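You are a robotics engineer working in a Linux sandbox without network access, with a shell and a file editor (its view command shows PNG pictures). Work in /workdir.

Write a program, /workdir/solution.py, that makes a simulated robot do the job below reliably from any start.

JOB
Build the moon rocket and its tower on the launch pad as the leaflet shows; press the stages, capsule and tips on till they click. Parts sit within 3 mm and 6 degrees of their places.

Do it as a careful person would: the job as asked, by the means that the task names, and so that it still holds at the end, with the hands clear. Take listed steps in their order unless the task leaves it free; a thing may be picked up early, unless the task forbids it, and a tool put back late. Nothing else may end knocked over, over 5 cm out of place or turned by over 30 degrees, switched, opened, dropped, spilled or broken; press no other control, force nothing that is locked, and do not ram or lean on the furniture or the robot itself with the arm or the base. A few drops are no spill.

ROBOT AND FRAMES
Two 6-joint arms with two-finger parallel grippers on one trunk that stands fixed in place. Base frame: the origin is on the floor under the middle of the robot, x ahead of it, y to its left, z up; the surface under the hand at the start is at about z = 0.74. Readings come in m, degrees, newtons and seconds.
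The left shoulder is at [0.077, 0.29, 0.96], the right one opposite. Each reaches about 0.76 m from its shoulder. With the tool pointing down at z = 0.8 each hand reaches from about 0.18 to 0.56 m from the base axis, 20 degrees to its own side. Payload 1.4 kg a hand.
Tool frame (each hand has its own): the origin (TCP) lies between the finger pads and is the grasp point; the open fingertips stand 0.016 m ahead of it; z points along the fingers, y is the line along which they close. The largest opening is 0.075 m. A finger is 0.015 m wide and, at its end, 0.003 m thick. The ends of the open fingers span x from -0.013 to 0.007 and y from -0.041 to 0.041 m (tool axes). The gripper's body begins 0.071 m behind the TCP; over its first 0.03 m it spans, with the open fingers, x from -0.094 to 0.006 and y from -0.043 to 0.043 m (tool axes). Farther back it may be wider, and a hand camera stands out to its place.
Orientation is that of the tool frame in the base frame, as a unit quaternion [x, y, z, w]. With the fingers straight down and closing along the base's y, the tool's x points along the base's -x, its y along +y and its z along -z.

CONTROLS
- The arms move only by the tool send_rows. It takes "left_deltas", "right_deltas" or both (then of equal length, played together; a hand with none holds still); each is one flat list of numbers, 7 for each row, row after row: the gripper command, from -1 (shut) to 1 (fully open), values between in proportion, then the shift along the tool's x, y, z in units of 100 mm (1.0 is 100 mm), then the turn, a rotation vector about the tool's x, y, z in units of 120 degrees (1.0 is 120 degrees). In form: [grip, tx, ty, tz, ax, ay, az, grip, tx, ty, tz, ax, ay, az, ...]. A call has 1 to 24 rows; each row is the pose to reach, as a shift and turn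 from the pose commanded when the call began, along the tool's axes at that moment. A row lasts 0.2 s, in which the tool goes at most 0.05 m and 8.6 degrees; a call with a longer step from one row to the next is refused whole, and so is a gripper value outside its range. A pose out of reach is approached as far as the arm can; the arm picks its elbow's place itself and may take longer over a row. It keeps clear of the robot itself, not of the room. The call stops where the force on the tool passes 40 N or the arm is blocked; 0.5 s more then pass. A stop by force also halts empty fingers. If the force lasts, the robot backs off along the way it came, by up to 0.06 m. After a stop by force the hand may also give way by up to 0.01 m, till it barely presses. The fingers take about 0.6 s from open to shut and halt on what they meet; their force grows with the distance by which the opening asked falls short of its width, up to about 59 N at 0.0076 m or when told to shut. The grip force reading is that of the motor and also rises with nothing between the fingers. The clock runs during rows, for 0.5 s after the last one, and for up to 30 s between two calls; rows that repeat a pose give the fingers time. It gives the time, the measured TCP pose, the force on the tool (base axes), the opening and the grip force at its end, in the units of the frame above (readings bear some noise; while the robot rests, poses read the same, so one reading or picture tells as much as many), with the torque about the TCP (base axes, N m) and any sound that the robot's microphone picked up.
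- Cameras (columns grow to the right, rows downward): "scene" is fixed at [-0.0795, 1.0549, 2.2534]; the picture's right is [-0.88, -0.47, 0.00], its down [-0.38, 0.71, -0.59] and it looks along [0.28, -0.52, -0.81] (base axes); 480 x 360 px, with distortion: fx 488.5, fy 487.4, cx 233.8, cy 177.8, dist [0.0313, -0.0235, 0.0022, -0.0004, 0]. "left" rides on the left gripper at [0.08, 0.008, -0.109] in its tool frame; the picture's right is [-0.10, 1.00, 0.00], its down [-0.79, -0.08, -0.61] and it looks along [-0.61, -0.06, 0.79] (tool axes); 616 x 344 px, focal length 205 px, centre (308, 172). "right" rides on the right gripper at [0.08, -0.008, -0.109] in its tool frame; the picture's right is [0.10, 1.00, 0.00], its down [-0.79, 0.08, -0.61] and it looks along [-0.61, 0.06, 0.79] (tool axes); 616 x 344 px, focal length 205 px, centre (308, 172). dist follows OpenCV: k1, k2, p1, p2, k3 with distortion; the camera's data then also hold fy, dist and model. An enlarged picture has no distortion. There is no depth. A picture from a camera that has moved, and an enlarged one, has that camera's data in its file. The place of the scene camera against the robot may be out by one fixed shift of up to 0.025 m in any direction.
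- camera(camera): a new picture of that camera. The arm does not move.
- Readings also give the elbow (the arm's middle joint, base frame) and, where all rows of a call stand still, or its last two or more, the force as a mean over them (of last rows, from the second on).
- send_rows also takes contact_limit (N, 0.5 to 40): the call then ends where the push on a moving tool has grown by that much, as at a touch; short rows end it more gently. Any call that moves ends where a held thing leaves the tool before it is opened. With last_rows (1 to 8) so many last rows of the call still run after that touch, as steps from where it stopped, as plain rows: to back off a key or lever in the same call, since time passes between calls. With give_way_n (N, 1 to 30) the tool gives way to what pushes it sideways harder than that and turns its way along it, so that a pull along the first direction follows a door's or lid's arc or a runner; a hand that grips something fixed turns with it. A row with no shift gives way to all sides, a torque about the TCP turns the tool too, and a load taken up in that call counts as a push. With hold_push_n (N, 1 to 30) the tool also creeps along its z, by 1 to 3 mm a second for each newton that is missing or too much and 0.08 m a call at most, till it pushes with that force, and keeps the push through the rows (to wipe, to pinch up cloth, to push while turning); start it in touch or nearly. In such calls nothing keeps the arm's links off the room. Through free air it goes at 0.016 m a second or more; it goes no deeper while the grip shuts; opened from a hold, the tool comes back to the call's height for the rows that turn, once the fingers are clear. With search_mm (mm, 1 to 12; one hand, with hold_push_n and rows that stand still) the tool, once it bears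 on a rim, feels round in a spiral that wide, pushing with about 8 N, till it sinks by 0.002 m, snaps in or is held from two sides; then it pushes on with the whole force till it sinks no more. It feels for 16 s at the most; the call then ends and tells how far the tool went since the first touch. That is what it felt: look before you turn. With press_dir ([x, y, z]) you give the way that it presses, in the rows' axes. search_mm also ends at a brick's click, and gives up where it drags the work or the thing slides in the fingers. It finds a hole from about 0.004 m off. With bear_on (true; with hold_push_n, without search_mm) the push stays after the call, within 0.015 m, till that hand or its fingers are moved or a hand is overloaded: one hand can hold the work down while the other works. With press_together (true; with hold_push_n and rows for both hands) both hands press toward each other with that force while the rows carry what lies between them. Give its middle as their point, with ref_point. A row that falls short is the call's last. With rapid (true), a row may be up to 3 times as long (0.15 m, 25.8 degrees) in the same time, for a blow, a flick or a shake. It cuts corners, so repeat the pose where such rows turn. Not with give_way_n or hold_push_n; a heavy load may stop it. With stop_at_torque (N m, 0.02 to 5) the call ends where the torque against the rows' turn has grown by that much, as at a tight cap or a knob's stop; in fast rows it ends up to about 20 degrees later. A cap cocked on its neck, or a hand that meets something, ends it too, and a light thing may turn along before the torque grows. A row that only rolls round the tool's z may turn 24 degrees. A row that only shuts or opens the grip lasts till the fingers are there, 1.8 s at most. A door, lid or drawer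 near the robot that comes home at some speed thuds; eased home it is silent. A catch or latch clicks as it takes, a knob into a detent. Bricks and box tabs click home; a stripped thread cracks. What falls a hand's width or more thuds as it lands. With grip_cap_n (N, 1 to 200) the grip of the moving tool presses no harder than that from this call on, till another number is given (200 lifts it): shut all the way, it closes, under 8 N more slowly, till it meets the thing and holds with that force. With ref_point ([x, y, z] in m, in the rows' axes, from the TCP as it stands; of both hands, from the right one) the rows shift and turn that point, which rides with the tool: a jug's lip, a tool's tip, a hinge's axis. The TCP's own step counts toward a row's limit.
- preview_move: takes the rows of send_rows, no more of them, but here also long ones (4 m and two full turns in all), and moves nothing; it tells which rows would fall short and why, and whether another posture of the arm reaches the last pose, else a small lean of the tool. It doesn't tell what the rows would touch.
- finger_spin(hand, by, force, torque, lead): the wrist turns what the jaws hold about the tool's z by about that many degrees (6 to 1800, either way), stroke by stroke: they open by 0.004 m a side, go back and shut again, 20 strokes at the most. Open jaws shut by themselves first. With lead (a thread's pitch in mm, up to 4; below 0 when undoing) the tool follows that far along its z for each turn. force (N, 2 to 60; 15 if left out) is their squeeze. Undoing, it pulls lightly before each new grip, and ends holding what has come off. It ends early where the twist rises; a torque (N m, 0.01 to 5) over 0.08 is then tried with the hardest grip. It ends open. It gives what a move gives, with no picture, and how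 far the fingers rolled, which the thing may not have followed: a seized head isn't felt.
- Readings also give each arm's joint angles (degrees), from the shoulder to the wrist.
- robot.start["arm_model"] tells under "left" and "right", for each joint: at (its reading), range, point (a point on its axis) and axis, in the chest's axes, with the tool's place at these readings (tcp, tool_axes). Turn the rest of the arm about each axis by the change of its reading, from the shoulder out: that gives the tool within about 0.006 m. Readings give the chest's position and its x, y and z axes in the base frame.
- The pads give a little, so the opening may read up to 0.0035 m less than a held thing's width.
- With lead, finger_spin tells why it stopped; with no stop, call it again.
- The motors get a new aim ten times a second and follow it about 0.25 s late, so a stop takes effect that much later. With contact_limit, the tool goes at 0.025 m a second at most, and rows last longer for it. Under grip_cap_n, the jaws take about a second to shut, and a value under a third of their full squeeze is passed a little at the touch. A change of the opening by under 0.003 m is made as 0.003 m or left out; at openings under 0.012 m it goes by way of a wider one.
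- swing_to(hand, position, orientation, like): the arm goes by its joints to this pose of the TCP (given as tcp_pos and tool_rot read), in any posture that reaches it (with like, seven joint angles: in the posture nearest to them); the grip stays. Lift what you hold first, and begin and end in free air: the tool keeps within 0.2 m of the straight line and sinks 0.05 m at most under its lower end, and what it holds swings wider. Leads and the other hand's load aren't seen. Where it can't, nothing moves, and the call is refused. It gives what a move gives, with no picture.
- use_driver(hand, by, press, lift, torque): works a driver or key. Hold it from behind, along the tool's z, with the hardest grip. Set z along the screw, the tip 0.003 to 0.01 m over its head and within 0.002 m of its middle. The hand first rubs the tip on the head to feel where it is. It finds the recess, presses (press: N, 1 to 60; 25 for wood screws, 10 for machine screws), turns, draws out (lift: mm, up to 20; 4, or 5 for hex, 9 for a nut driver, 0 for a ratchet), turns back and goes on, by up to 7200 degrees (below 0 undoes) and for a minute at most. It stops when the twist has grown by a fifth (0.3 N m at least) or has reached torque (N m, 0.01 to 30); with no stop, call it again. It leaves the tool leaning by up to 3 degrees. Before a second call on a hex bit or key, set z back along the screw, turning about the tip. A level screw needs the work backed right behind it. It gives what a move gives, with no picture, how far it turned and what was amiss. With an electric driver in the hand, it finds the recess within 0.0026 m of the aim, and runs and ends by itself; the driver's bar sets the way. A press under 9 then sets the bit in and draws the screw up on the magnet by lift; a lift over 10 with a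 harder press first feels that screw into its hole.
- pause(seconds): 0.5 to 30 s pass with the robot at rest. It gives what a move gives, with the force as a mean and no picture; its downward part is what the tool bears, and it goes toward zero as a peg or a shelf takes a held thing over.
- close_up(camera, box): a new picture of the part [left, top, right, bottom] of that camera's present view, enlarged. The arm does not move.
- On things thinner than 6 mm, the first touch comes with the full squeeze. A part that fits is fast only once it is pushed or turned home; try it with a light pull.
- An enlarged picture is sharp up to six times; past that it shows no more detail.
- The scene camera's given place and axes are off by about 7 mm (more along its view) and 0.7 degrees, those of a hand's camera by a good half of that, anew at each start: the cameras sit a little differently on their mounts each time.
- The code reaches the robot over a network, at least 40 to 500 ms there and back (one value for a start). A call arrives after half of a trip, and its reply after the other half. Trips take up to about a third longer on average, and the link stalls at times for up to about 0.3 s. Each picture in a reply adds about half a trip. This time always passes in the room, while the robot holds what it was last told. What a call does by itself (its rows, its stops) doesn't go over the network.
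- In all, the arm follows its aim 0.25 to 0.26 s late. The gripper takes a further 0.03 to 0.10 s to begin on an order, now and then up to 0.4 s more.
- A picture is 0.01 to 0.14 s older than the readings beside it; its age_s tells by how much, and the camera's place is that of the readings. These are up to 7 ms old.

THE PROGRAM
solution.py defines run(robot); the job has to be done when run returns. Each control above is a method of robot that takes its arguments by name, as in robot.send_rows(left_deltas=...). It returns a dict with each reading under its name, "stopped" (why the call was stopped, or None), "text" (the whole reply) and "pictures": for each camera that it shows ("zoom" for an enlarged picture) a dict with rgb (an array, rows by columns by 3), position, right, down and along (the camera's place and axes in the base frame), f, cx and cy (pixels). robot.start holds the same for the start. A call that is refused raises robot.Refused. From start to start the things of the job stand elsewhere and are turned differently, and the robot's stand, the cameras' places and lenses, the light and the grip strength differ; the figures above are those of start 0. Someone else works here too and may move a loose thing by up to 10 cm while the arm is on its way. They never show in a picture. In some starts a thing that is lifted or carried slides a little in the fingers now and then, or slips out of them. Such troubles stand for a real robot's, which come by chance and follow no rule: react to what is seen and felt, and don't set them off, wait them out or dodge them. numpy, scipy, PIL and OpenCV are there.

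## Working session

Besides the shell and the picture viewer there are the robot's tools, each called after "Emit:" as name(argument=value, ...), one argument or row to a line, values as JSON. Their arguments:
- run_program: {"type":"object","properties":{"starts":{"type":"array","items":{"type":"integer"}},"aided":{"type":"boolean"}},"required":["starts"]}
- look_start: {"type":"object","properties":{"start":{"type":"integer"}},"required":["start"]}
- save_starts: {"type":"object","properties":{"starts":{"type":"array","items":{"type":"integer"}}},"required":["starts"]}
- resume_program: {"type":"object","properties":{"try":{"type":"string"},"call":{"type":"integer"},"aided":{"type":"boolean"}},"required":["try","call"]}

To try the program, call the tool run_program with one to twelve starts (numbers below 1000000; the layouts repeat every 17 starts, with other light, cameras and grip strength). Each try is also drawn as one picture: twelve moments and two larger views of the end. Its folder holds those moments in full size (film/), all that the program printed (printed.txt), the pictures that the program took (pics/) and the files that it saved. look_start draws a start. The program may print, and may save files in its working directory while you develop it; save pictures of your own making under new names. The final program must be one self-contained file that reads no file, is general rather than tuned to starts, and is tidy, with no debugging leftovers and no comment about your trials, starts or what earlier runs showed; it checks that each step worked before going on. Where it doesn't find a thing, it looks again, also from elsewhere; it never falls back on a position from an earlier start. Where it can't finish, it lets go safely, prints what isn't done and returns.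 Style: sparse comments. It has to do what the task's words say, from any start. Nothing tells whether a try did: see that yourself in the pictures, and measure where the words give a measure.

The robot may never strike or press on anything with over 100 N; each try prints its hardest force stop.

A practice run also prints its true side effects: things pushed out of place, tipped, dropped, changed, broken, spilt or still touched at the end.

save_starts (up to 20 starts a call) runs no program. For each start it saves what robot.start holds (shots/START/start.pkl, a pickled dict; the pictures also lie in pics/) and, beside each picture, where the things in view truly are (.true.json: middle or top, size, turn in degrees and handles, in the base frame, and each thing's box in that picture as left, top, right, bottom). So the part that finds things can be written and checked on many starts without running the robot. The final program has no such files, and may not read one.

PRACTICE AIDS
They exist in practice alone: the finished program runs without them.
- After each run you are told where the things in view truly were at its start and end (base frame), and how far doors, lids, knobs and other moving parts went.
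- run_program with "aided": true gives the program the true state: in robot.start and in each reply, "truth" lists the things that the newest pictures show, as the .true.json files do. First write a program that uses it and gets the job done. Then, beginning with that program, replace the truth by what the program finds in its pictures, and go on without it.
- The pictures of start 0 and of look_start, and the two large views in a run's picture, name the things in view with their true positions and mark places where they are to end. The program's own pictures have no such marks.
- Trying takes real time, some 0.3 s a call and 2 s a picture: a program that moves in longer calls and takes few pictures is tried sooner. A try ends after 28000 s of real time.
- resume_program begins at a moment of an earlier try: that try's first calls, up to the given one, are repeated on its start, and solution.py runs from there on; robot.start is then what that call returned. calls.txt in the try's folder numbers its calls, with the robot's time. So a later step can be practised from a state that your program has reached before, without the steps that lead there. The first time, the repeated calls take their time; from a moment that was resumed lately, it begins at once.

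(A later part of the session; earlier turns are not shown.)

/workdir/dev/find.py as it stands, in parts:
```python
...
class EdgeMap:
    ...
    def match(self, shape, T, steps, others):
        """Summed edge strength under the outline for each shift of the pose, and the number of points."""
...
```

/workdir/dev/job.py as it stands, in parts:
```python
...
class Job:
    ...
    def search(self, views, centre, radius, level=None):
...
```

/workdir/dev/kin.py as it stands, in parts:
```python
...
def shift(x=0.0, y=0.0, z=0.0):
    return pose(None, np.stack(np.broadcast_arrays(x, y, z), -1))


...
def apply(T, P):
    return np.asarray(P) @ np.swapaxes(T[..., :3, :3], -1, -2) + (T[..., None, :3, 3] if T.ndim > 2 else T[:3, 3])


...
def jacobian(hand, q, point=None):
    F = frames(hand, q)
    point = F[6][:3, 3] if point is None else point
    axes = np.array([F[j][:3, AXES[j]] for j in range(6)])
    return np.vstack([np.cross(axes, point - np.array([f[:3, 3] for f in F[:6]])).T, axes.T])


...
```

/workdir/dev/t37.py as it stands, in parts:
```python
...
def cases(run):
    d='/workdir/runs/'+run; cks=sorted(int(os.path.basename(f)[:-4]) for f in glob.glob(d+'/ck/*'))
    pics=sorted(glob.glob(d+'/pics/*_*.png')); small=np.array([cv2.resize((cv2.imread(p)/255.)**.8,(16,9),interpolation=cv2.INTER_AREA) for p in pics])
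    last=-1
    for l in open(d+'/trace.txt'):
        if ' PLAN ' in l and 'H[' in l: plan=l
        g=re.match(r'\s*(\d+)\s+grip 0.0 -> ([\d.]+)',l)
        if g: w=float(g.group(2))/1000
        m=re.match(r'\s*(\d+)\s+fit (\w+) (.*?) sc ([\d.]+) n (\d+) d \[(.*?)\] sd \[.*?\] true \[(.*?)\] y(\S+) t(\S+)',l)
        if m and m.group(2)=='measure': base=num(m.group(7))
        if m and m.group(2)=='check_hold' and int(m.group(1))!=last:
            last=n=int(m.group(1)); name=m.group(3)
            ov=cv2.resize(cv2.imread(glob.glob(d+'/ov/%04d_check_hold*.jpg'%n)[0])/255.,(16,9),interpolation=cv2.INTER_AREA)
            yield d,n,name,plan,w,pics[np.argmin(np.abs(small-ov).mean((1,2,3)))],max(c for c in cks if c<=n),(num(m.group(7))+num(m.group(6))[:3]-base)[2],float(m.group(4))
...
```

```bash
cd /workdir/runs; ls | tail -8; awk '$1>=720 && $1<=960' 039_start33/trace.txt | grep -v ' cal \| go ' | cut -c1-190 | head -150
```

```text
038_start44
038_start51
039_start32
039_start33
039_start38
039_start42
039_start44
039_start51
 720    true tail fin [-0.1 36.4 30.   0.   1. ]
 720    true short booster pair [36.4  0.1 70.   0.   0. ]
 720    true tail fin [   0.1  -36.4   30.  -180.     1. ]
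 720    true short booster pair [-36.4  -0.1  70.    0.    0. ]
 720    true red booster tip [ -36.   -17.9  146.  -111.     0. ]
 720    true red booster tip [-36.   17.1 146.   25.    0. ]
 720    true red booster tip [ 36.   17.9 146.    8.    0. ]
 720    true red booster tip [ 36.  -17.1 146.  -50.    0. ]
 721    true tail fin [-0.1 36.4 30.   0.   1. ]
 721    true short booster pair [36.4  0.1 70.   0.   0. ]
 721    true tail fin [   0.1  -36.4   30.  -180.     1. ]
 721    true short booster pair [-36.4  -0.1  70.    0.    0. ]
 721    true red booster tip [ -36.   -17.9  146.  -111.     0. ]
 721    true red booster tip [-36.   17.1 146.   25.    0. ]
 721    true red booster tip [ 36.   17.9 146.    8.    0. ]
 721    true red booster tip [ 36.  -17.1 146.  -50.    0. ]
 721   fit measure second stage sc 0.81 n 203 d [ 0.1 -0.2 -0.1  0.   0.   0. ] sd [0.1 0.4 0.1] true [1.4 0.2 0. ] y57.0 t98
 722    true tail fin [-0.1 36.4 30.   0.   1. ]
 722    true short booster pair [36.4  0.1 70.   0.   0. ]
 722    true tail fin [   0.1  -36.4   30.  -180.     1. ]
 722    true short booster pair [-36.4  -0.1  70.    0.    0. ]
 722    true red booster tip [ -36.   -17.9  146.  -111.     0. ]
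 722    true red booster tip [-36.   17.1 146.   25.    0. ]
 722    true red booster tip [ 36.   17.9 146.    8.    0. ]
 722    true red booster tip [ 36.  -17.1 146.  -50.    0. ]
 722   line err [-0.6 -0.  -0.  -0.2  0.4 -0.1] F [-1.6  0.1  1. ] w 54.6
 723    true tail fin [-0.1 36.4 30.   0.   1. ]
 723    true short booster pair [36.4  0.1 70.   0.   0. ]
 723    true tail fin [   0.1  -36.4   30.  -180.     1. ]
 723    true short booster pair [-36.4  -0.1  70.    0.    0. ]
 723    true red booster tip [ -36.   -17.9  146.  -111.     0. ]
 723    true red booster tip [-36.   17.1 146.   25.    0. ]
 723    true red booster tip [ 36.   17.9 146.    8.    0. ]
 723    true red booster tip [ 36.  -17.1 146.  -50.    0. ]
 723   line err [ 1.7 -1.2  0.5  0.  -0.4  0.1] F [0.6 0.8 1.2] w 54.6
 724    true tail fin [-0.1 36.4 30.   0.   1. ]
 724    true short booster pair [36.4  0.1 70.   0.   0. ]
 724    true tail fin [   0.1  -36.4   30.  -180.     1. ]
 724    true short booster pair [-36.4  -0.1  70.    0.    0. ]
 724    true red booster tip [ -36.   -17.9  146.  -111.     0. ]
 724    true red booster tip [-36.   17.1 146.   25.    0. ]
 724    true red booster tip [ 36.   17.9 146.    8.    0. ]
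 724    true red booster tip [ 36.  -17.1 146.  -50.    0. ]
 724   line err [-0.7  0.5 -1.1  0.3  0.2  0.1] F [ 1.9 -0.8 -1. ] w 54.6
 724   settle err [-0.7  0.5 -1.1  0.3  0.2  0.1] F [ 1.9 -0.8 -1. ] w 54.6
 725    true tail fin [-0.1 36.4 30.   0.   1. ]
 725    true short booster pair [36.4  0.1 70.   0.   0. ]
 725    true tail fin [   0.1  -36.4   30.  -180.     1. ]
 725    true short booster pair [-36.4  -0.1  70.    0.    0. ]
 725    true red booster tip [ -36.   -17.9  146.  -111.     0. ]
 725    true red booster tip [-36.   17.1 146.   25.    0. ]
 725    true red booster tip [ 36.   17.9 146.    8.    0. ]
 725    true red booster tip [ 36.  -17.1 146.  -50.    0. ]
 725   grip 0.0 -> 34.1 f 19.3
 726    true tail fin [-0.1 36.4 30.   0.   1. ]
 726    true short booster pair [36.4  0.1 70.   0.   0. ]
 726    true tail fin [   0.1  -36.4   30.  -180.     1. ]
 726    true short booster pair [-36.4  -0.1  70.    0.    0. ]
 726    true red booster tip [ -36.   -17.9  146.  -111.     0. ]
 726    true red booster tip [-36.   17.1 146.   25.    0. ]
 726    true red booster tip [ 36.   17.9 146.    8.    0. ]
 726    true red booster tip [ 36.  -17.1 146.  -50.    0. ]
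 726   line err [ 0.1  0.7 -0.2  0.2  0.2 -0.1] F [ 0.2  0.2 -1.6] w 34.1
 727    true tail fin [-0.1 36.4 30.   0.   1. ]
 727    true short booster pair [36.4  0.1 70.   0.   0. ]
 727    true tail fin [   0.1  -36.4   30.  -180.     1. ]
 727    true short booster pair [-36.4  -0.1  70.    0.    0. ]
 727    true red booster tip [ -36.   -17.9  146.  -111.     0. ]
 727    true red booster tip [-36.   17.1 146.   25.    0. ]
 727    true red booster tip [ 36.   17.9 146.    8.    0. ]
 727    true red booster tip [ 36.  -17.1 146.  -50.    0. ]
 727   line err [-0.1  0.8 -0.   0.1  0.2  0.3] F [ 0.9 -0.9 -0.9] w 34.1
 728    true tail fin [-0.1 36.4 30.   0.   1. ]
 728    true short booster pair [36.4  0.1 70.   0.   0. ]
 728    true tail fin [   0.1  -36.4   30.  -180.     1. ]
 728    true short booster pair [-36.4  -0.1  70.    0.    0. ]
 728    true red booster tip [ -36.   -17.9  146.  -111.     0. ]
 728    true red booster tip [-36.   17.1 146.   25.    0. ]
 728    true red booster tip [ 36.   17.9 146.    8.    0. ]
 728    true red booster tip [ 36.  -17.1 146.  -50.    0. ]
 729    true tail fin [-0.1 36.4 30.   0.   1. ]
 729    true short booster pair [36.4  0.1 70.   0.   0. ]
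 729    true tail fin [   0.1  -36.4   30.  -180.     1. ]
 729    true short booster pair [-36.4  -0.1  70.    0.    0. ]
 729    true red booster tip [ -36.   -17.9  146.  -111.     0. ]
 729    true red booster tip [-36.   17.1 146.   25.    0. ]
 729    true red booster tip [ 36.   17.9 146.    8.    0. ]
 729    true red booster tip [ 36.  -17.1 146.  -50.    0. ]
 729   fit check_hold second stage sc 0.62 n 147 d [ 0.3  0.  -0.7  0.6  0.1  0.7] sd [0.1 0.5 0.1] true [1.1 0.5 0.2] y55.0 t98
 729   fit check_hold second stage sc 0.62 n 147 d [ 0.4  0.1 -0.7  0.6  0.1  0.8] sd [0.1 0.5 0.1] true [1.1 0.5 0.2] y55.0 t98
 729   fit check_hold second stage sc 0.62 n 146 d [0.4 0.1 4.3 0.7 0.1 0.8] sd [0.1 0.5 0.1] true [1.1 0.5 0.2] y55.0 t98
 729   fit check_hold second stage sc 0.21 n 175 d [-0.6  2.9 -1.  -4.9 -0.7 -3.4] sd [0.1 0.8 0.1] true [ 2.1 -2.4 10.6] y55.0 t98
 729   fit check_hold second stage sc 0.11 n 174 d [-0.1  0.1  2.8 -5.2 -0.3 -1.3] sd [0.2 0.9 0.1] true [ 1.6  0.5 11.7] y55.0 t98
 729   fit check_hold second stage sc 0.10 n 169 d [ 1.  -0.4 -1.3 -0.1 -0.2 -1.2] sd [0.2 1.4 0.2] true [ 0.5  1.  20.8] y55.0 t98
 729   fit check_hold second stage sc 0.62 n 147 d [ 0.4 -3.4  4.1  0.6  0.1  0.8] sd [0.1 0.5 0.1] true [1.1 0.4 0.2] y55.0 t98
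 729   fit check_hold second stage sc 0.12 n 167 d [  0.9  -0.7   3.5 -13.3  -0.1  -0.1] sd [0.3 1.  0.2] true [ 0.5  4.9 -8.7] y55.0 t98
 729   fit check_hold second stage sc 0.62 n 147 d [0.3 4.7 3.  0.6 0.1 0.8] sd [0.1 0.5 0.1] true [1.1 0.6 0.2] y55.0 t98
 729   fit check_hold second stage sc 0.46 n 144 d [-0.7 -3.6 -0.5  2.2  0.1 -2.9] sd [0.1 0.5 0.1] true [2.2 3.5 3.2] y55.0 t98
 729   fit check_hold second stage sc 0.45 n 149 d [-0.7 -3.6  4.5  2.2  0.1 -2.9] sd [0.1 0.5 0.1] true [2.2 3.5 3.2] y55.0 t98
 729   fit check_hold second stage sc 0.09 n 161 d [ 1.1  0.3 -1.9  8.2  0.   0.1] sd [0.2 0.8 0.2] true [ 0.3 -0.4 14.6] y55.0 t98
 729   fit check_hold second stage sc 0.09 n 145 d [0.8 1.1 1.3 2.1 0.  0.4] sd [0.2 1.  0.2] true [ 0.7 -1.2 16.4] y55.0 t98
 729   fit check_hold second stage sc 0.11 n 163 d [ 0.4 -1.4 -0.4 -6.2 -0.3 -2.7] sd [0.2 1.4 0.2] true [ 1.1  1.2 23.1] y55.0 t98
 729   fit check_hold second stage sc 0.45 n 147 d [-0.7 -7.1  4.3  2.2  0.1 -2.9] sd [0.1 0.5 0.1] true [2.2 3.3 3.2] y55.0 t98
 729   fit check_hold second stage sc 0.62 n 148 d [ 0.3  2.9 -2.3 -7.3  0.   0.8] sd [0.1 0.5 0.1] true [1.1 0.6 0.2] y55.0 t98
 729   fit check_hold second stage sc 0.45 n 146 d [-0.7  0.9  3.1  2.2  0.1 -2.9] sd [0.1 0.5 0.1] true [2.1 3.7 3.2] y55.0 t98
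 729   fit check_hold second stage sc 0.62 n 148 d [ 0.3  0.4 -3.9  8.6  0.2  0.8] sd [0.1 0.5 0.1] true [1.1 0.5 0.2] y55.0 t98
 729   fit check_hold second stage sc 0.62 n 147 d [0.4 0.4 1.1 8.6 0.2 0.8] sd [0.1 0.5 0.1] true [1.1 0.5 0.2] y55.0 t98
 729   fit check_hold second stage sc 0.13 n 173 d [ 0.6 -1.4  0.6 -4.8 -0.1 -0.1] sd [0.2 0.8 0.1] true [0.9 2.2 5.8] y55.0 t98
 729   fit check_hold second stage sc 0.21 n 178 d [-1.   2.5  0.7  2.9 -0.6 -2.7] sd [0.1 0.8 0.1] true [ 2.4 -1.6 10.6] y55.0 t98
 729   fit check_hold second stage sc 0.11 n 171 d [-1.   3.   4.  -2.6  0.1  0.5] sd [0.2 1.1 0.1] true [ 2.4 -2.1 12.3] y55.0 t98
 729   fit check_hold second stage sc 0.63 n 148 d [ 0.4 -3.1  0.9  8.6  0.2  0.8] sd [0.1 0.5 0.1] true [1.  0.4 0.2] y55.0 t98
 729   fit check_hold second stage sc 0.13 n 169 d [ 0.8 -1.9  1.1 -7.3 -0.3 -0.5] sd [0.3 0.9 0.2] true [ 0.6  6.5 -9.6] y55.0 t98
 729   fit check_hold second stage sc 0.62 n 148 d [ 0.3  5.  -0.3  8.6  0.2  0.8] sd [0.1 0.5 0.1] true [1.1 0.6 0.2] y55.0 t98
 729   fit check_hold second stage sc 0.45 n 148 d [-0.7 -4.7  2.5 -5.8  0.1 -2.9] sd [0.1 0.5 0.1] true [2.2 3.4 3.2] y55.0 t98
 729   fit check_hold second stage sc 0.14 n 169 d [-0.1  0.1  0.6  9.   0.2 -0.7] sd [0.2 0.9 0.2] true [ 1.6 -1.4 10.1] y55.0 t98
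 729   fit check_hold second stage sc 0.09 n 148 d [ 0.1  2.7 -0.   3.7  0.5 -2.2] sd [0.2 0.9 0.3] true [ 1.4 -4.  15.7] y55.0 t98
 729   fit check_hold second stage sc 0.09 n 148 d [ 0.4  0.8  1.9 -4.1 -0.1  0.3] sd [0.2 1.2 0.2] true [ 1.1 -2.1 18.8] y55.0 t98
 729   fit check_hold second stage sc 0.10 n 153 d [ 0.5 -1.4 -0.4 -9.5 -0.1 -2.7] sd [0.1 1.3 0.2] true [ 1.   0.1 26.1] y55.0 t98
 729   fit check_hold second stage sc 0.14 n 166 d [ 0.2  0.9  0.3  8.3  0.3 -0.8] sd [0.2 0.8 0.2] true [ 1.3 -5.9 10.2] y55.0 t98
 729   fit check_hold second stage sc 0.45 n 148 d [-0.8 -1.2 -2.3 -5.8  0.1 -2.9] sd [0.1 0.5 0.1] true [2.2 3.5 3.2] y55.0 t98
 729   fit check_hold second stage sc 0.45 n 148 d [-0.7 -0.2  6.1 -5.8  0.1 -2.9] sd [0.1 0.5 0.1] true [2.2 3.6 3.2] y55.0 t98
 729   fit check_hold second stage sc 0.67 n 149 d [ 0.5  0.4 -6.9 16.1  0.3  1.2] sd [0.1 0.5 0.1] true [0.9 0.4 0. ] y55.0 t98
 729   fit check_hold second stage sc 0.62 n 150 d [ 0.4  0.2 -2.1 16.6  0.4  0.8] sd [0.1 0.5 0.1] true [1.1 0.5 0.2] y55.0 t98
 729   fit check_hold second stage sc 0.12 n 173 d [ 0.5 -1.6 -1.5  6.  -0.  -0.2] sd [0.2 0.9 0.1] true [0.9 2.4 4.6] y55.0 t98
 729   fit check_hold second stage sc 0.14 n 175 d [0.5 1.3 1.1 0.6 0.1 0.2] sd [0.2 0.8 0.1] true [ 1.  -0.6  7. ] y55.0 t98
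 729   fit check_hold second stage sc 0.13 n 170 d [-0.2  2.1  0.9  5.3 -0.7 -2.1] sd [0.2 1.  0.1] true [ 1.7 -1.3 12.2] y55.0 t98
 729   fit check_hold second stage sc 0.62 n 150 d [ 0.4 -3.3 -2.3 16.6  0.3  0.8] sd [0.1 0.5 0.1] true [1.  0.4 0.2] y55.0 t98
 729   fit check_hold second stage sc 0.15 n 154 d [ 0.4 -0.9 -0.7 -8.7  0.   0.2] sd [0.3 1.1 0.2] true [  1.    5.3 -11. ] y55.0 t98
 729   fit check_hold second stage sc 0.63 n 147 d [ 0.3  4.9 -3.5 16.6  0.3  0.7] sd [0.1 0.5 0.1] true [1.1 0.6 0.2] y55.0 t98
 729   fit check_hold second stage sc 0.34 n 144 d [  0.2  -1.    5.8 -15.8   0.    0. ] sd [0.2 0.6 0.1] true [ 1.3 -2.8  4. ] y55.0 t98
 729   fit check_hold second stage sc 0.14 n 171 d [ 0.  -2.   1.7  1.2  0.  -0. ] sd [0.2 0.9 0.3] true [ 1.5 -1.9 13.1] y55.0 t98
 729   fit check_hold second stage sc 0.09 n 148 d [-0.5  2.5  1.  -0.7 -0.1  0.3] sd [0.2 0.9 0.3] true [ 2.  -6.3 18.8] y55.0 t98
 729   fit check_hold second stage sc 0.09 n 123 d [ 0.4 -0.3  0.6 -3.1  0.1 -0.5] sd [0.2 1.1 0.4] true [ 1.1 -3.6 24.3] y55.0 t98
 729   fit check_hold second stage sc 0.17 n 75 d [ 0.7 -1.7 -4.6  0.6  0.8 -2.2] sd [0.2 1.8 0.3] true [ 0.8 -2.1 34.4] y55.0 t98
 729   fit check_hold second stage sc 0.12 n 179 d [ 0.3 -1.6  0.1  4.7  0.1 -0.3] sd [0.2 0.7 0.3] true [ 1.3 -5.9 14.5] y55.0 t98
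 729   fit check_hold second stage sc 0.28 n 137 d [ 0.3 -2.  -0.2 -9.9 -0.2  0.6] sd [0.2 0.6 0.1] true [1.2 1.7 5.3] y55.0 t98
 729   fit check_hold second stage sc 0.20 n 153 d [-0.5  0.7  4.6 -6.2  0.4 -1.5] sd [0.2 0.8 0.3] true [2.  0.2 8.8] y55.0 t98
 729   fit check_hold second stage sc 0.16 n 140 d [ 0.6 -1.4 -0.2 -1.1  0.6  0.9] sd [0.4 1.1 0.3] true [  0.7   1.1 -11.4] y55.0 t98
 729   fit check_hold second stage sc 0.67 n 152 d [ 0.5 -0.6 -6.6 28.1  0.5  1.2] sd [0.1 0.5 0.1] true [ 0.9  0.3 -0. ] y55.0 t98
 729   fit check_hold second stage sc 0.10 n 142 d [-0.1  3.6  2.4 -2.2 -0.1 -0.1] sd [0.4 1.1 0.2] true [ 1.6 -3.9 -4.1] y55.0 t98
 729   fit check_hold second stage sc 0.08 n 165 d [ 0.3 -0.5 -0.8  4.3 -0.3 -0.5] sd [0.4 0.9 0.3] true [1.2 0.2 4.2] y55.0 t98
 729   fit check_hold second stage sc 0.12 n 170 d [ 0.1  1.7 -0.8  6.3  1.1  1.6] sd [0.2 0.8 0.1] true [ 1.4 -2.1  9.2] y55.0 t98
 729   fit check_hold second stage sc 0.67 n 151 d [ 0.6 -4.2 -6.9 28.1  0.5  1.2] sd [0.1 0.5 0.1] true [ 0.9  0.2 -0. ] y55.0 t98
 729   fit check_hold second stage sc 0.17 n 136 d [-0.3  0.6 -4.  -0.6 -0.6 -0.8] sd [0.4 1.2 0.3] true [  1.7   2.7 -12.4] y55.0 t98
 729   fit check_hold second stage sc 0.18 n 157 d [-0.1  0.8 -0.1  7.8 -0.1 -0.2] sd [0.3 0.9 0.3] true [ 1.5  3.7 -7.9] y55.0 t98
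 729 seat
 730    true tail fin [-0.1 36.4 30.   0.   1. ]
 730    true short booster pair [36.4  0.1 70.   0.   0. ]
 730    true tail fin [   0.1  -36.4   30.  -180.     1. ]
 730    true short booster pair [-36.4  -0.1  70.    0.    0. ]
```

```bash
cd /workdir/dev; cat > seg.py <<'E'
"""seg.py RUN FROM TO [truth word]"""
import sys,re
run,a,b=sys.argv[1],int(sys.argv[2]),int(sys.argv[3]); word=sys.argv[4] if len(sys.argv)>4 else '@@'
out=[]; last=None
for l in open('/workdir/runs/%s/trace.txt'%run):
    m=re.match(r'\s*(\d+) (.*)',l)
    if not m or not a<=int(m[1])<=b: continue
    t=m[2].strip()
    if t.startswith('cal ') or t.startswith('true ') and word not in t: continue
    if t.startswith('fit '):
        key=(m[1],t.split(' sc ')[0]); sc=float(t.split(' sc ')[1][:4])
        t=re.sub(r' sd \[.*?\]','',t)
        if last and last[0]==key:
            if sc>last[1]+0.005: out[-1]=m[1]+' '+t+' *'; last=(key,sc)
            continue
        last=(key,sc)
    else: last=None
    out.append(m[1]+' '+t)
for l in out: print(re.sub(r'\s+',' ',l).replace('[ ','[').replace(' ]',']')[:170])
E
python3 seg.py 039_start33 780 805 capsule; echo; python3 seg.py 039_start33 912 940 spike
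```

```text
780 line err [-1.3 -0.2 0.2 -0.3 -0. 0.1] F [-1.3 0.3 0.7] w 53.9
780 settle err [-1.3 -0.2 0.2 -0.3 -0. 0.1] F [-1.3 0.3 0.7] w 53.9
781 grip 0.0 -> 33.8 f 20.2
782 line err [-0.9 0.1 -2.4 -0. 0.2 -0.1] F [0. -0.7 -1.7] w 33.8
783 line err [-1. -0.7 -2.2 0. 0.4 0.1] F [-2. -0.6 0.1] w 33.8
785 fit check_hold capsule sc 0.85 n 91 d [0.1 -0.6 0.1 -0.3 0.4 0.1] true [0.9 -0.3 -0.3] y113.0 t16
785 seat
787 true crew capsule [3.2 2.6 236. 8. 0.]
787 go right [39. 46. 44. 40. 1. 6.]
789 fit check_hold capsule sc 0.87 n 90 d [0.1 0. -0. -0. -0.1 -0.] true [-0.6 -1.4 -0.9] y-135.0 t0
790 fit sight_pad group sc 0.68 n 241 d [0.9 0.8 1.5 -0. 0.1 0.2]
790 settle err [-0.3 -3. -0.7 0.1 0. -0.5] F [-1.4 -1.1 -0.4] w 33.8
791 true crew capsule [0.6 0.8 214. 9. 1.]
791 line err [0.6 -1.3 -4.8 -0.5 0.4 -0.1] F [3.7 3. 1.3] w 33.8
793 fit check_hold capsule sc 0.81 n 91 d [-0. -0. -0. -0.1 0. 0.] true [0.1 -1. -1.2] y-134.0 t1
793 fit sight_host second stage sc 0.88 n 136 d [0.1 -0.1 0.5 -0. -0. 0.] true [0.7 -1.1 -1.2] y-137.0 t0
794 true crew capsule [-0.2 1.4 209. 9. 1.]
794 line err [0.9 -0.8 -3.7 -0.5 0.5 -0.1] F [2.3 1.2 1.] w 33.8
795 true crew capsule [-1.4 -0.2 203. 9. 0.]
795 line err [0.7 0.7 0.7 -0. -0.1 -0.] F [1.9 1.2 0.8] w 33.8
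795 LOWER capsule True [0.8 0.7 0.9 -0. -0.1 -0.]
796 push err [-1. -0.5 -2.3 -0.2 0.3 0.] F [0.9 1. 5.7] w 33.8 [-0. -0. -5.]
797 push err [-2.4 -1.2 -5.1 -0.3 0.7 -0.] F [0.6 1.2 8.5] w 33.8 [-0. -0. -10.]
798 true crew capsule [1.4 0.2 203. 9. 0.]
798 push err [-4.4 -2. -7.3 -0.5 1.3 0.] F [0.1 0.1 10.4] w 33.8 [-0. -0. -14.]
799 true crew capsule [3.6 -0.2 203. 9. 0.]
799 push err [-3.7 -2.8 -1.9 -0.5 0.7 -0.1] F [-2.4 -1.5 1.5] w 33.8 [-0. -0. -3.]
800 true crew capsule [-6.4 -0.2 213. 9. 3.]
800 push err [3.9 3.2 10.1 1.4 -1.8 -0.] F [4.3 3.1 1.] w 33.8 [0. 0. 2.]
801 !! None ['heard: thud']
801 grip 47.8 -> 47.7 f 0.1
802 line err [-0.6 -0.9 -2.6 -0.2 0.4 0.1] F [1.6 1.5 0.7] w 47.7
804 fit confirm capsule sc 0.09 n 99 d [-0.1 -0.2 -0.2 0.3 -0.4 0.] true [8.8 170. -206.5] y-17.0 t120
804 SETBACK the capsule has not stayed on
804 seek
805 go right [-12. -25. 120. 55. -0. -0.]

913 fit measure spike sc 0.84 n 59 d [-0.6 0.5 -0.1 -0.3 -0. -0.] true [-1.2 0.7 0.6] y5.0 t90
914 line err [-0.6 0. -3.3 -0. 0.4 0.1] F [3.2 -1.4 -0.7] w 30.7
915 line err [0.9 -1.2 0.8 -0.2 0. 0.1] F [2. -0.7 -0.5] w 30.7
915 settle err [0.9 -1.2 0.8 -0.2 0. 0.1] F [2. -0.7 -0.5] w 30.7
916 grip 0.0 -> 14.3 f 20.2
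917 line err [2.5 -0.1 0.4 -0.3 -0.7 0.1] F [2.1 -0.8 0.1] w 14.3
918 line err [-0.6 0.9 -0.2 -0. -0. -0.2] F [0.7 1.2 -0.7] w 14.3
920 fit check_hold spike sc 0.87 n 31 d [-0.1 0.4 0.1 0. 0. 0.1] true [-0.9 -0.4 -1.] y5.0 t90
920 seat
922 true nose spike [0.2 3.6 261. -9. 0.]
922 go right [39. 36. 60. 26. 1. 6.]
924 fit check_hold spike sc 0.94 n 32 d [-0.1 -0.1 0. -0.1 -0. 0.] true [3.3 -1.8 0.2] y-152.0 t0
925 fit sight_pad group sc 0.78 n 297 d [-0.3 1.4 -1. -0.1 -0.1 -0.5]
926 true nose spike [0.2 -1.4 256. -10. 0.]
926 line err [0.7 -0.7 -1.3 -0.2 0.2 0.] F [-0.8 -0.3 -0.3] w 14.3
926 settle err [0.7 -0.7 -1.3 -0.2 0.2 0.] F [-0.8 -0.3 -0.3] w 14.3
927 true nose spike [1. -2. 238. -10. 1.]
927 line err [-0.2 -0.7 -4.1 -0.6 0.3 -0.2] F [1.7 1.9 0.6] w 14.3
929 fit check_hold spike sc 0.96 n 31 d [0.1 0. 0. 0. -0.3 0.] true [1.2 -0.4 -0.2] y-153.0 t1
929 fit sight_host capsule sc 0.87 n 97 d [1.6 -1.2 0.6 0. 0. -0.] true [1.4 -0.7 -0.6] y-168.0 t0
930 line err [-0.2 0.5 0.3 -0.1 -0. 0.2] F [0.6 1.4 0.] w 14.3
931 true nose spike [0. 0. 229. -10. 0.]
931 line err [-0. -0.4 -0.1 -0. 0.1 -0.1] F [2. 2.1 0.6] w 14.3
932 true nose spike [-2.2 0.4 228. -10. 1.]
932 line err [1.6 0.5 3.9 0.4 -0.6 -0.1] F [1.2 1. 1.] w 14.3
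932 LOWER spike True [1.7 0.6 1.1 0.4 -0.6 -0.1]
933 true nose spike [0. 0. 228. -10. 0.]
933 push err [-1.6 -0.9 -1. 0.2 0. -0.] F [-1.2 -1.9 2.1] w 14.3 [-0. -0. -4.]
934 true nose spike [-5. 0. 235. -10. 2.]
934 push err [3.1 2.3 6.7 1.2 -1.6 -0.] F [-2.5 -1.2 -2.2] w 14.3 [0. 0. 2.]
935 !! None ['heard: thud']
935 grip 28.3 -> 28.2 f 0.1
936 line err [0.8 -0.5 -0.9 -0.1 -0.1 -0.1] F [1.4 1.3 0.4] w 28.2
938 fit confirm spike sc 0.04 n 58 d [0.1 -0.4 -0.8 0.3 0.2 -0.] true [44.3 501.6 -242.3] y-101.0 t90
938 SETBACK the spike has not stayed on
938 seek
939 go right [17. 38. 60. 50. -29. 101.]
```

```bash
cd /workdir/dev; python3 seg.py 039_start44 738 775 second; grep -n 'PLAN\|SETBACK\|DONE' ../runs/039_start44/trace.txt | tail -12 | cut -c1-170
```

```text
738 fit check_hold second stage sc 0.71 n 159 d [0. 0.1 0.3 0. -0.1 0.] true [-2.6 -1.5 -0.1] y84.0 t0
739 fit sight_pad group sc 0.45 n 92 d [-0.4 0.3 0. 0.1 -0. -0.5]
739 settle err [-0. -0.1 -1.6 0.7 0.1 0.7] F [0.1 -0.1 0.6] w 33.8
740 true second stage [-0.2 5.1 184. 96. 1.]
740 line err [1. 1.4 -1.2 0.3 -0. 0.] F [-0.6 0.4 0.8] w 33.8
742 fit check_hold second stage sc 0.68 n 158 d [-0.1 3. -1. 8.1 0.1 -0.1] true [-2.4 -1.7 -0.4] y83.0 t1 *
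742 fit sight_host first stage sc 0.38 n 87 d [-1.2 1.3 -0.1 -0. -0. 0.] true [-1.5 -5.1 1.1] y9.0 t0
743 true second stage [-3.3 5.4 177. 96. 1.]
743 line err [-0.2 0.3 -2.2 0.3 0.2 0.1] F [0.8 0.8 0.6] w 33.8
744 true second stage [-1.6 2.7 177. 96. 2.]
744 line err [-0.2 -1.4 7.1 -1.2 -0.4 -0.3] F [-0.1 0.5 2.7] w 33.8
745 push err [0.1 -1.3 2.2 -1.4 -0.1 -0.2] F [0.7 0.7 2.9] w 33.8 [0. 0. -2.5]
745 LOWER second stage False [0.2 -2.5 11.5 -1.4 -0.1 -0.2]
746 true second stage [-1.3 5.8 180. 96. 1.]
746 line err [1. 2.1 -5.1 2.2 -0.3 0.3] F [-0.4 -0.6 -0.7] w 33.8
748 fit check_hold second stage sc 0.67 n 159 d [0.1 0. 0.2 -0.1 -0.2 0.] true [-2.6 -0.6 -0.2] y83.0 t1
748 fit sight_host first stage sc 0.35 n 80 d [-0.8 1.1 -0. -0. 0. -0.] true [-1.9 -4.9 1.1] y10.0 t0
749 true second stage [-0.9 3.9 179. 96. 1.]
749 line err [0.8 0.4 -0.1 0.2 -0.1 0.1] F [-1.1 1.4 0.4] w 33.8
750 true second stage [-0.4 1.9 174. 96. 2.]
750 line err [0.4 -1.4 2.8 -1. -0.1 -0.2] F [1. -0.7 0.1] w 33.8
751 true second stage [-0.7 2.9 168. 96. 2.]
751 line err [1.1 -0.5 1.5 -0.8 -0. -0.] F [0.8 1.1 1.9] w 33.8
751 LOWER second stage True [1.1 -1.2 3.4 -0.8 -0. -0.]
752 push err [0.5 -0.5 1.4 -0.6 -0.1 0.] F [0.1 -0.2 6.2] w 33.8 [-0. -0. -5.]
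753 push err [0.6 -0.3 -0.2 -0.3 -0. 0.] F [-0.6 -0.5 10.7] w 33.8 [-0. -0. -10.]
754 push err [0.5 -0.2 -1.2 -0.1 0.1 0.1] F [-0.2 0.3 14.9] w 33.8 [-0. -0. -14.]
755 push err [-0.3 -1. 1.5 -1.3 -0. -0.1] F [-1.4 -1. 4.1] w 33.8 [-0. -0. -3.]
756 push err [-0.7 -1.4 3. -1.7 -0.1 -0.2] F [1.6 1. -0.2] w 33.8 [0. 0. 2.]
757 true second stage [0. 0. 167. 97. 0.]
757 grip 47.8 -> 48.0 f 0.1
758 line err [1.1 -0.2 0.2 -0. 0.2 0.3] F [-1.9 -0.1 0.2] w 48.0
760 fit confirm second stage sc 0.17 n 222 d [-0.1 0.4 -1. 2.3 0.8 -0.] true [-1.5 -6.7 3.5] y84.0 t0
760 SETBACK the second stage has not stayed on
760 seek
762 go left [-50. 30. 81. 62. -20. 61.]
769 go left [17. 31. 107. 62. 44. -105.]
2973: 610 PLAN t885 cpu98 booster tip [ 565.8 -279.5  762.8] right cost 4.6 w25 tilt -49->38 rest [340. -40. 748.] 0 H[ 9.7  0.  19.7]
3171: 635 PLAN t929 cpu100 booster tip [341.3 -39.5 748. ] left cost 2.0 w25 tilt -15->-15 seat H[-3.8  0.  21.4]
3218: 641 SETBACK the booster tip is not where it was
3384: 663 PLAN t974 cpu104 booster tip [332.7 -95.3 748. ] left cost 3.1 w25 tilt -30->-30 seat H[-7.4  0.  21.8]
3673: 696 DONE booster tip True
3674: 696 PLAN t1020 cpu112 second stage [597.5 194.7 771.7] left cost 4.5 w35 tilt -17->-8 rest [ 373.6 -113.6  771.7] 98 H[11.  0. 41.]
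3880: 719 PLAN t1061 cpu114 second stage [ 372.5 -113.9  771.7] left cost 2.8 w35 tilt -38->61 seat H[ 9.   0.  46.4]
4428: 760 SETBACK the second stage has not stayed on
4605: 781 PLAN t1152 cpu121 second stage [404.6 107.8 903.5] left cost 1.5 w19 tilt -15->-15 visit H[-0.9  0.  62.3]
4777: 800 DONE second stage True
4778: 800 PLAN t1176 cpu123 capsule [ 585.2 -197.   748. ] right cost 3.4 w35 tilt -30->-29 seat H[-6.1  0.  19.6]
5125: 837 SETBACK the capsule has not stayed on
```

```bash
cd /workdir/dev; python3 seg.py 039_start33 476 512 zzz | cut -c1-150; echo; python3 seg.py 039_start38 455 468 zzz; grep -n "def fit_round" -A16 *.py | grep -v "^t[0-9]" | cut -d- -f3- | head -30
```

```text
477 fit measure booster tip sc 0.78 n 64 d [-1.8 2.1 -0.1 -1.1 0.4 0.4] true [2.6 -0.5 -0.6] y-135.0 t0
478 line err [-4.4 -1. -5.2 0.2 0.9 -0.3] F [-0.7 0.6 -0.2] w 16.7
480 fit measure booster tip sc 0.73 n 56 d [-0.5 -0.6 -0.3 -0.2 0.2 0.] true [3.1 0.2 -0.3] y-135.0 t0
481 line err [-0.6 -2.2 1.2 -0.4 -0.3 -0.3] F [-0.8 -0.4 0.1] w 16.7
482 line err [-1.7 0.5 -2.3 0.1 0.4 0.2] F [-1.8 0.6 -0.6] w 16.7
483 line err [-3. 0.6 -3. 0.2 0.7 -0.1] F [-2.7 1.3 -0.4] w 16.7
484 line err [-0.1 0.7 -3.2 0. 0.2 0.1] F [-1.6 0. -0.3] w 16.7
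484 settle err [-0.1 0.7 -3.2 0. 0.2 0.1] F [-1.6 0. -0.3] w 16.7
485 grip 8.0 -> 9.6 f 0.1
486 line err [-0.8 -0.9 -0.8 0. 0.1 -0.2] F [1.2 -0.1 0.6] w 9.6
487 push err [-1.7 -0.4 -2.5 0.1 0.1 -0.2] F [0.4 -0.6 4.] w 9.9 [-0. -0. -4.]
488 push err [-3.3 0.5 -4.2 0.3 0.5 -0.3] F [1.1 -0.6 9.1] w 9.9 [-0. -0. -10.]
489 push err [-4.5 1.1 -6.6 0.6 0.9 -0.2] F [1.9 -0.1 14.3] w 10.2 [-0. -0. -16.]
490 push err [-6.1 1.7 -10. 0.7 1.4 -0.2] F [1.1 0.2 17.7] w 10.2 [-0. -0. -20.]
491 !! stopped in row 4 (left hand): the arm was blocked (hand on something outside); the commanded pose is now the measured one ['stopped in row 4 (l
492 push err [1. -2.6 -1.9 -0.6 -0.6 -0.3] F [0.5 0.3 2.3] w 9.6 [-0. -0. -24.]
493 push err [-2.8 1.4 1.5 0.3 0.6 0.1] F [0.5 -1. 0.] w 13.6 [0. 0. 2.]
494 line err [-5.5 3.9 -12.2 1.5 2.7 0.1] F [0.3 0.2 -0.2] w 13.6
494 SETBACK the booster tip has not clicked
494 PLAN t726 cpu74 booster tip [582.7 91.6 893.8] left cost 2.2 w8 tilt -22->-22 visit H[-0.6 -6.1 46.8]
494 press_home
496 go left [-26. 43. 47. 66. -0. 88.]
499 fit measure booster tip sc 0.92 n 62 d [1. 0.8 0.1 0.4 -0.7 0.] true [2. -0.7 -0.4] y-126.0 t0
500 line err [-2.2 1. -0.2 0.3 0.5 0.] F [-0.1 0.5 0.4] w 16.7
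502 fit measure booster tip sc 0.80 n 61 d [-0.2 0.4 -0.1 0.1 0.1 0.] true [2.3 -1.1 -0.3] y-126.0 t0
503 line err [-1.6 0.7 -0.2 0.2 0.3 0.] F [-1.6 0.2 -1.] w 16.7
503 settle err [-1.6 0.7 -0.2 0.2 0.3 0.] F [-1.6 0.2 -1.] w 16.7
504 grip 8.0 -> 9.3 f 0.0
505 line err [0.6 -1.2 1. -0.3 -0.1 -0.1] F [1.8 -0.6 0.9] w 9.3
506 push err [-1.7 -0.1 -2.1 -0.2 0.2 -0.1] F [3.6 -2.1 5.5] w 9.6 [-0. -0. -4.]
507 push err [-3.7 0.3 -4.9 -0.1 0.8 -0.2] F [-2.2 1.2 6.2] w 9.6 [-0. -0. -10.]
508 push err [-4.8 0.4 -7. -0.1 1.1 -0.2] F [1. -0.6 14.6] w 9.9 [-0. -0. -16.]
509 push err [-5.8 0.8 -9. 0.1 1.5 -0.2] F [1.1 0.4 16.9] w 9.9 [-0. -0. -20.]
510 !! stopped in row 4 (left hand): the arm was blocked (hand on something outside); the commanded pose is now the measured one ['stopped in row 4 (l
512 push err [0.5 0.6 -1.9 0.2 -0.3 0.1] F [0.6 -0.1 1.7] w 9.6 [-0. -0. -24.]

455 fit measure booster tip sc 0.91 n 60 d [-0.5 -0.4 0.1 -0.1 0. -0.] true [7. 0.5 0.4] y140.0 t0
456 line err [0.2 -0.4 -0.1 0.3 0. 0.] F [0. 0.8 0.7] w 14.8
456 settle err [0.2 -0.4 -0.1 0.3 0. 0.] F [0. 0.8 0.7] w 14.8
457 grip 8.0 -> 9.7 f 0.0
458 line err [-0.6 -0.2 1.3 -0.1 -0.1 -0.2] F [0.9 -1.3 0.5] w 9.7
459 push err [0.4 -0.7 -0.6 -0.1 -0.1 -0.1] F [2.2 -1. 5.4] w 8.3 [-0. -0. -4.]
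460 push err [0. -0.3 -1.9 0.1 0.1 -0.2] F [-0.4 -0.1 10.9] w 8.3 [-0. -0. -10.]
461 !! None ['heard: snap']
461 push err [-1.4 2.1 -5. 0.7 0.3 -0.1] F [-0.4 1.2 15.] w 9.4 [-0. -0. -16.]
462 !! stopped in row 1 (left hand): the held thing left the tool; the commanded pose is now the measured one ['stopped in row 1 (left hand): the held thing left the tool
463 push err [0.9 -1.8 0.3 -0.5 -0.3 -0.2] F [-0.2 -0.1 0.1] w 7.5 [-0. -0. -3.]
464 push err [0.4 -0.2 0. -0.1 -0.1 0.1] F [0.4 0.1 -0.3] w 14.5 [0. 0. 2.]
465 line err [-1.7 2. -1.3 0.5 0.7 -0.1] F [-0.5 -0.7 -0.6] w 14.5
465 DONE booster tip True
465 PLAN t756 cpu72 booster tip [362. -407.5 762.2] right cost 5.1 w25 tilt -11->-11 rest [430. -132.8 762.8] 101 H[11. 0. 8.]
466 go left [50. -21. 115. 50. -0. -0.]
467 go right [-21. 17. 122. 28. -1. 7.]
shapes.py:235:def fit_round(shape, T, enough, steps, *args):
    """The best fit from the pose and, as long as none scores enough, from shifted ones."""
    best = fit_pose(shape, T, *args)
    for step in steps:
        if best.score < enough:
            best = max(best, fit_pose(shape, shift(*step) @ T, *args), key=lambda fit: fit.score)
    return best
```

```bash
cd /workdir/dev; python3 seg.py 039_start33 512 600 zzz | grep 'push\|PLAN\|!!\|go \|SETB\|DONE' | cut -c1-130; grep -l "arm was blocked" ../runs/03[3-9]*/trace.txt | while read f; do echo $f $(grep -c "arm was blocked" $f); done
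```

```text
512 push err [0.5 0.6 -1.9 0.2 -0.3 0.1] F [0.6 -0.1 1.7] w 9.6 [-0. -0. -24.]
513 push err [-2. 0.2 -1.9 -0. 0.6 -0.1] F [-0.9 1.2 -0.6] w 14.6 [0. 0. 2.]
514 SETBACK the booster tip has not clicked
514 PLAN t756 cpu74 booster tip [583.7 93. 893.8] left cost 3.3 w8 tilt 23->23 visit H[-0.6 6.1 46.8]
516 go left [-19. 41. 52. 65. -3. -99.]
526 push err [-0.9 -0.2 -0.5 0. -0.1 0.] F [2.5 -0.6 4.5] w 7.7 [-0. -0. -4.]
527 push err [-2.8 0.6 -2.5 0.3 0.4 -0.2] F [0.1 0.9 7.9] w 7.7 [-0. -0. -10.]
528 push err [-4.1 1. -4.9 0.4 0.8 -0.2] F [0.6 -0.5 14.9] w 7.7 [-0. -0. -16.]
529 push err [-4.9 1.5 -6.6 0.6 1.1 -0.2] F [-0.2 0.9 17.1] w 7.7 [-0. -0. -20.]
530 !! stopped in row 4 (left hand): the arm was blocked (hand on something outside); the commanded pose is now the measured one [
532 push err [-0.1 -2. -0.3 -0.5 -0.2 -0.2] F [0.6 -0.1 2.] w 7.4 [-0. -0. -24.]
533 push err [-1.9 1.4 -0.8 0.4 0.4 0.1] F [2.1 -0.2 0.1] w 14.6 [0. 0. 2.]
534 SETBACK the booster tip has not clicked
534 PLAN t787 cpu74 booster tip [584.3 92.7 893.3] left cost 3.5 w8 tilt -23->-23 visit H[-0.6 -6.1 46.8]
536 go left [-26. 43. 48. 65. -1. 88.]
547 push err [-1.4 1.1 -1.9 0.1 0.2 -0.1] F [1.1 -0.3 3.1] w 8.1 [-0. -0. -4.]
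548 push err [-2.3 0.9 -3.6 0. 0.5 0.] F [1.4 -1.3 9.4] w 8.4 [-0. -0. -10.]
549 push err [-3.9 1.4 -6. 0.1 1. -0.] F [1.2 -1. 12.5] w 8.4 [-0. -0. -16.]
550 push err [-4.5 1.5 -7.8 0.2 1.3 -0.1] F [0.6 0.1 16.5] w 8.4 [-0. -0. -20.]
551 push err [-6.7 2.4 -11.4 0.4 1.9 0.2] F [1. -0.5 21.2] w 8.7 [-0. -0. -24.]
552 !! stopped in row 4 (left hand): the arm was blocked (hand on something outside); the commanded pose is now the measured one [
554 push err [2.9 1.2 -2.7 0.2 -0.9 0.3] F [-0. 0.1 2.5] w 8.1 [-0. -0. -27.]
555 push err [-2.4 0.5 -1.2 0.1 0.7 0.] F [-1. 0.6 -1.4] w 13.9 [0. 0. 2.]
556 DONE booster tip True
556 PLAN t822 cpu81 booster tip [403.3 -218.3 762.8] right cost 4.1 w25 tilt -33->68 seat H[11.6 0. 16.9]
558 go left [50. -20. 114. 51. -0. 0.]
559 go right [-4. 17. 127. 25. -32. -72.]
574 go right [60. 61. 49. 51. 66. -99.]
583 push err [0.7 -1. -6. -0.2 0.3 0.] F [-1.4 -1.4 2.9] w 23.9 [0. 0. -2.5]
584 push err [1. 0.8 -2.2 0.4 0. 0.2] F [0.5 2.2 6.8] w 23.9 [-0. -0. -5.]
585 push err [0.7 0.8 -5.1 0.6 0.4 0.4] F [-0.1 1. 9.7] w 23.9 [-0. -0. -10.]
586 push err [0.7 1.3 -7.5 0.8 0.7 0.4] F [-0.8 1.1 14.3] w 23.9 [-0. -0. -14.]
587 push err [0.7 -0.4 -1.6 0.1 -0.7 -0.2] F [-1.5 -2.1 5.] w 23.9 [-0. -0. -3.]
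588 push err [0.7 -1.2 1. -0.2 -1.5 -0.5] F [-0.3 -1.1 0.5] w 23.9 [0. 0. 2.]
592 PLAN t881 cpu81 booster tip [507.1 75.7 892.5] left cost 1.5 w8 tilt 15->15 visit H[-0.6 -4.1 47.5]
594 go right [-12. -25. 119. 55. 0. -0.]
596 go left [-31. 34. 61. 71. 2. 96.]
../runs/034_start52/trace.txt 1
../runs/034_start56/trace.txt 1
../runs/034_start58/trace.txt 1
../runs/037_start43/trace.txt 1
../runs/039_start33/trace.txt 5
```

```bash
cd /workdir/dev; cat > t40.py <<'E'
import re,glob,numpy as np
# force at which snaps were heard and at which the arm was blocked, with the last joint angles
for f in sorted(glob.glob('/workdir/runs/03[5-9]*/trace.txt')):
    q=None; ev=None; out=[]; kind=None
    for l in open(f):
        if ' go ' in l: q=l.split('[')[1].split(']')[0].split()
        if 'PLAN' in l: kind=l.split()[4]+l.split()[5][:1]; vis='visit' in l
        if 'heard: snap' in l: ev='snap'
        if 'was blocked' in l: ev='BLOCK'
        if ev and ('push err' in l or 'line err' in l):
            m=re.findall(r'\[([^\]]*)\]',l)
            out.append('%s %s%s %s e%s'%(ev,kind[:3],'v' if vis else '',m[-1].split()[-1] if 'push' in l else 'line',q[2])); ev=None
    print(f[14:-10],'; '.join(out))
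E
python3 t40.py | cut -c1-330
```

```text
035_start1 
035_start11 
035_start13 
036_start4 
036_start8 
037_start29 snap firv -16. e70.; snap boov -24. e76.; snap boov -20. e79.; snap boov -20. e65.; snap boov -27. e69.; snap secv -24. e69.; snap capv -20. e60.
037_start30 snap fir -14. e81.; snap boov -20. e68.; snap boo -14. e58.; snap boov -20. e88.; snap boov -20. e85.; snap secv -24. e64.; snap capv -20. e72.
037_start31 snap firv -20. e81.; snap boov -27. e95.; snap boov -16. e85.; snap boov -4. e89.; snap boov -20. e81.; snap secv -20. e78.; snap capv -27. e69.Traceback (most recent call last):
  File "/workdir/dev/t40.py", line 6, in <module>
    if ' go ' in l: q=l.split('[')[1].split(']')[0].split()
                      ~~~~~~~~~~~~^^^
IndexError: list index out of range
```

```bash
cd /workdir/dev; grep -h "was blocked" ../runs/039_start33/trace.txt ../runs/034_start5[268]/trace.txt ../runs/037_start43/trace.txt| cut -c1-12,100-400; cat > t40.py <<'E'
import re,glob,numpy as np
from job import *
rows=[]
for f in sorted(glob.glob('/workdir/runs/03[2-9]*/trace.txt')):
    q=None; ev=None; vis=False
    for l in open(f):
        m=re.search(r'  go (left|right) \[(.*)\]',l)
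        if m: hand=m[1]; q=rad([float(x) for x in m[2].split()])
        if 'PLAN' in l: vis='visit' in l
        if 'snap' in l and '!!' in l: ev='snap'
        if 'was blocked' in l: ev='BLOCK'+(ev or '')
        if 'push err' in l:
            F=-float(re.findall(r'\[([^\]]*)\]',l)[-1].split()[-1])
            if F>=14 and vis:
                T=fk(hand,q)@shift(z=0.05); q2=ik(hand,T); 
                if not np.isnan(q2).any():
                    J=jacobian(hand,q2,apply(T,0.016*EZ)); d=(-EZ*F)@J[:3]/STIFFNESS; g=gap(T,fk(hand,q2+d))
                    rows.append((norm(g[:3])*1000,deg(norm(g[3:])),F,deg(np.abs(d)).round(1),ev,f[14:-10],l.split()[0]))
            ev=None
        elif 'line err' in l: ev=None
rows.sort(key=lambda r:-r[0])
for r in rows[:28]: print('%.0f mm %.1f deg F%.0f'%r[:3],*r[3:])
import collections
print(collections.Counter(r[2] for r in rows if r[4] and 'snap' in r[4]))
E
python3 t40.py
```

```text
 465    !! sed one ['stopped in row 4 (right hand): the arm was blocked; the commanded pose is now the measured one']
 491    !! snded pose is now the measured one ['stopped in row 4 (left hand): the arm was blocked (hand on something outside); the commanded pose is now the measured one']
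 510    !! snded pose is now the measured one ['stopped in row 4 (left hand): the arm was blocked (hand on something outside); the commanded pose is now the measured one']
 530    !! snded pose is now the measured one ['stopped in row 4 (left hand): the arm was blocked (hand on something outside); the commanded pose is now the measured one']
 552    !! snded pose is now the measured one ['heard: snap', 'stopped in row 4 (left hand): the arm was blocked (hand on something outside); the commanded pose is now the measured one']
 580    !! sanded pose is now the measured one ['stopped in row 4 (right hand): the arm was blocked (hand on something outside); the commanded pose is now the measured one']
 542    !! sed one ['stopped in row 4 (right hand): the arm was blocked; the commanded pose is now the measured one']
 872    !! sed one ['stopped in row 4 (right hand): the arm was blocked; the commanded pose is now the measured one']
1046    !! sed one ['stopped in row 4 (right hand): the arm was blocked; the commanded pose is now the measured one']
198 mm 41.5 deg F36 [ 0.  13.1  9.  19.4  1.3  0. ] snap 039_start51 780
183 mm 38.1 deg F33 [ 0.  12.   8.3 17.8  1.2  0. ] None 039_start51 779
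177 mm 33.4 deg F27 [ 0.  10.6  6.8 15.1  6.3  2.6] BLOCKsnap 039_start33 554
169 mm 34.6 deg F30 [ 0.  10.9  7.5 16.2  1.1  0. ] None 039_start51 778
167 mm 34.4 deg F27 [ 0.  10.   7.1 17.2  2.8  0.1] snap 039_start33 901
159 mm 29.6 deg F24 [ 0.   9.4  6.1 13.4  5.6  2.3] None 039_start33 551
158 mm 29.6 deg F24 [ 0.   9.4  6.1 13.5  5.3  2.3] BLOCK 039_start33 512
157 mm 29.5 deg F24 [ 0.   9.3  6.1 13.5  4.2  2.2] BLOCK 039_start33 532
157 mm 29.5 deg F24 [ 0.   9.3  6.1 13.5  3.8  2.2] BLOCK 039_start33 492
154 mm 31.1 deg F27 [ 0.   9.8  6.8 14.5  1.   0. ] None 039_start51 777
151 mm 30.6 deg F24 [ 0.   8.9  6.3 15.3  2.5  0.1] None 039_start33 900
140 mm 27.8 deg F27 [ 0.   9.2  6.4 11.3  6.6  2. ] None 037_start38 775
138 mm 27.7 deg F24 [ 0.   8.7  6.  12.9  0.9  0. ] None 039_start51 776
134 mm 24.7 deg F20 [ 0.   7.9  5.1 11.2  4.7  2. ] None 039_start33 550
133 mm 24.7 deg F20 [ 0.   7.9  5.1 11.2  4.4  2. ] None 039_start33 509
133 mm 24.5 deg F20 [ 0.   7.8  5.1 11.2  3.5  1.8] None 039_start33 529
133 mm 24.6 deg F20 [ 0.   7.8  5.1 11.3  3.2  1.8] None 039_start33 490
133 mm 26.5 deg F27 [ 0.   8.9  6.2 10.4  6.7  1.8] snap 037_start29 716
131 mm 25.1 deg F24 [ 0.   8.7  5.7 10.3  3.4  1.6] snap 039_start42 530
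128 mm 24.2 deg F20 [ 0.   7.4  5.1 11.1  4.4  2. ] snap 039_start33 409
128 mm 23.9 deg F20 [ 0.   7.6  5.  10.7  5.3  2. ] snap 039_start51 697
128 mm 25.5 deg F20 [ 0.   7.4  5.2 12.7  2.1  0.1] None 039_start33 899
127 mm 28.9 deg F30 [ 0.   9.2  7.  12.6  1.8  0.6] snap 039_start32 812
127 mm 24.5 deg F24 [ 0.   8.2  5.6 10.   5.4  1.8] snap 034_start56 432
125 mm 24.7 deg F24 [ 0.   8.2  5.7 10.1  5.9  1.8] None 037_start38 774
125 mm 24.3 deg F24 [ 0.   7.7  5.   5.  16.9  0.2] snap 039_start42 706
125 mm 24.9 deg F24 [ 0.   7.9  5.7 10.7  3.9  1.8] None 037_start38 752
125 mm 23.1 deg F24 [0.  8.7 5.5 8.8 1.5 0.1] snap 039_start51 325
Counter({20.0: 30, 24.0: 23, 16.0: 22, 27.0: 14, 30.0: 3, 36.0: 1})
```

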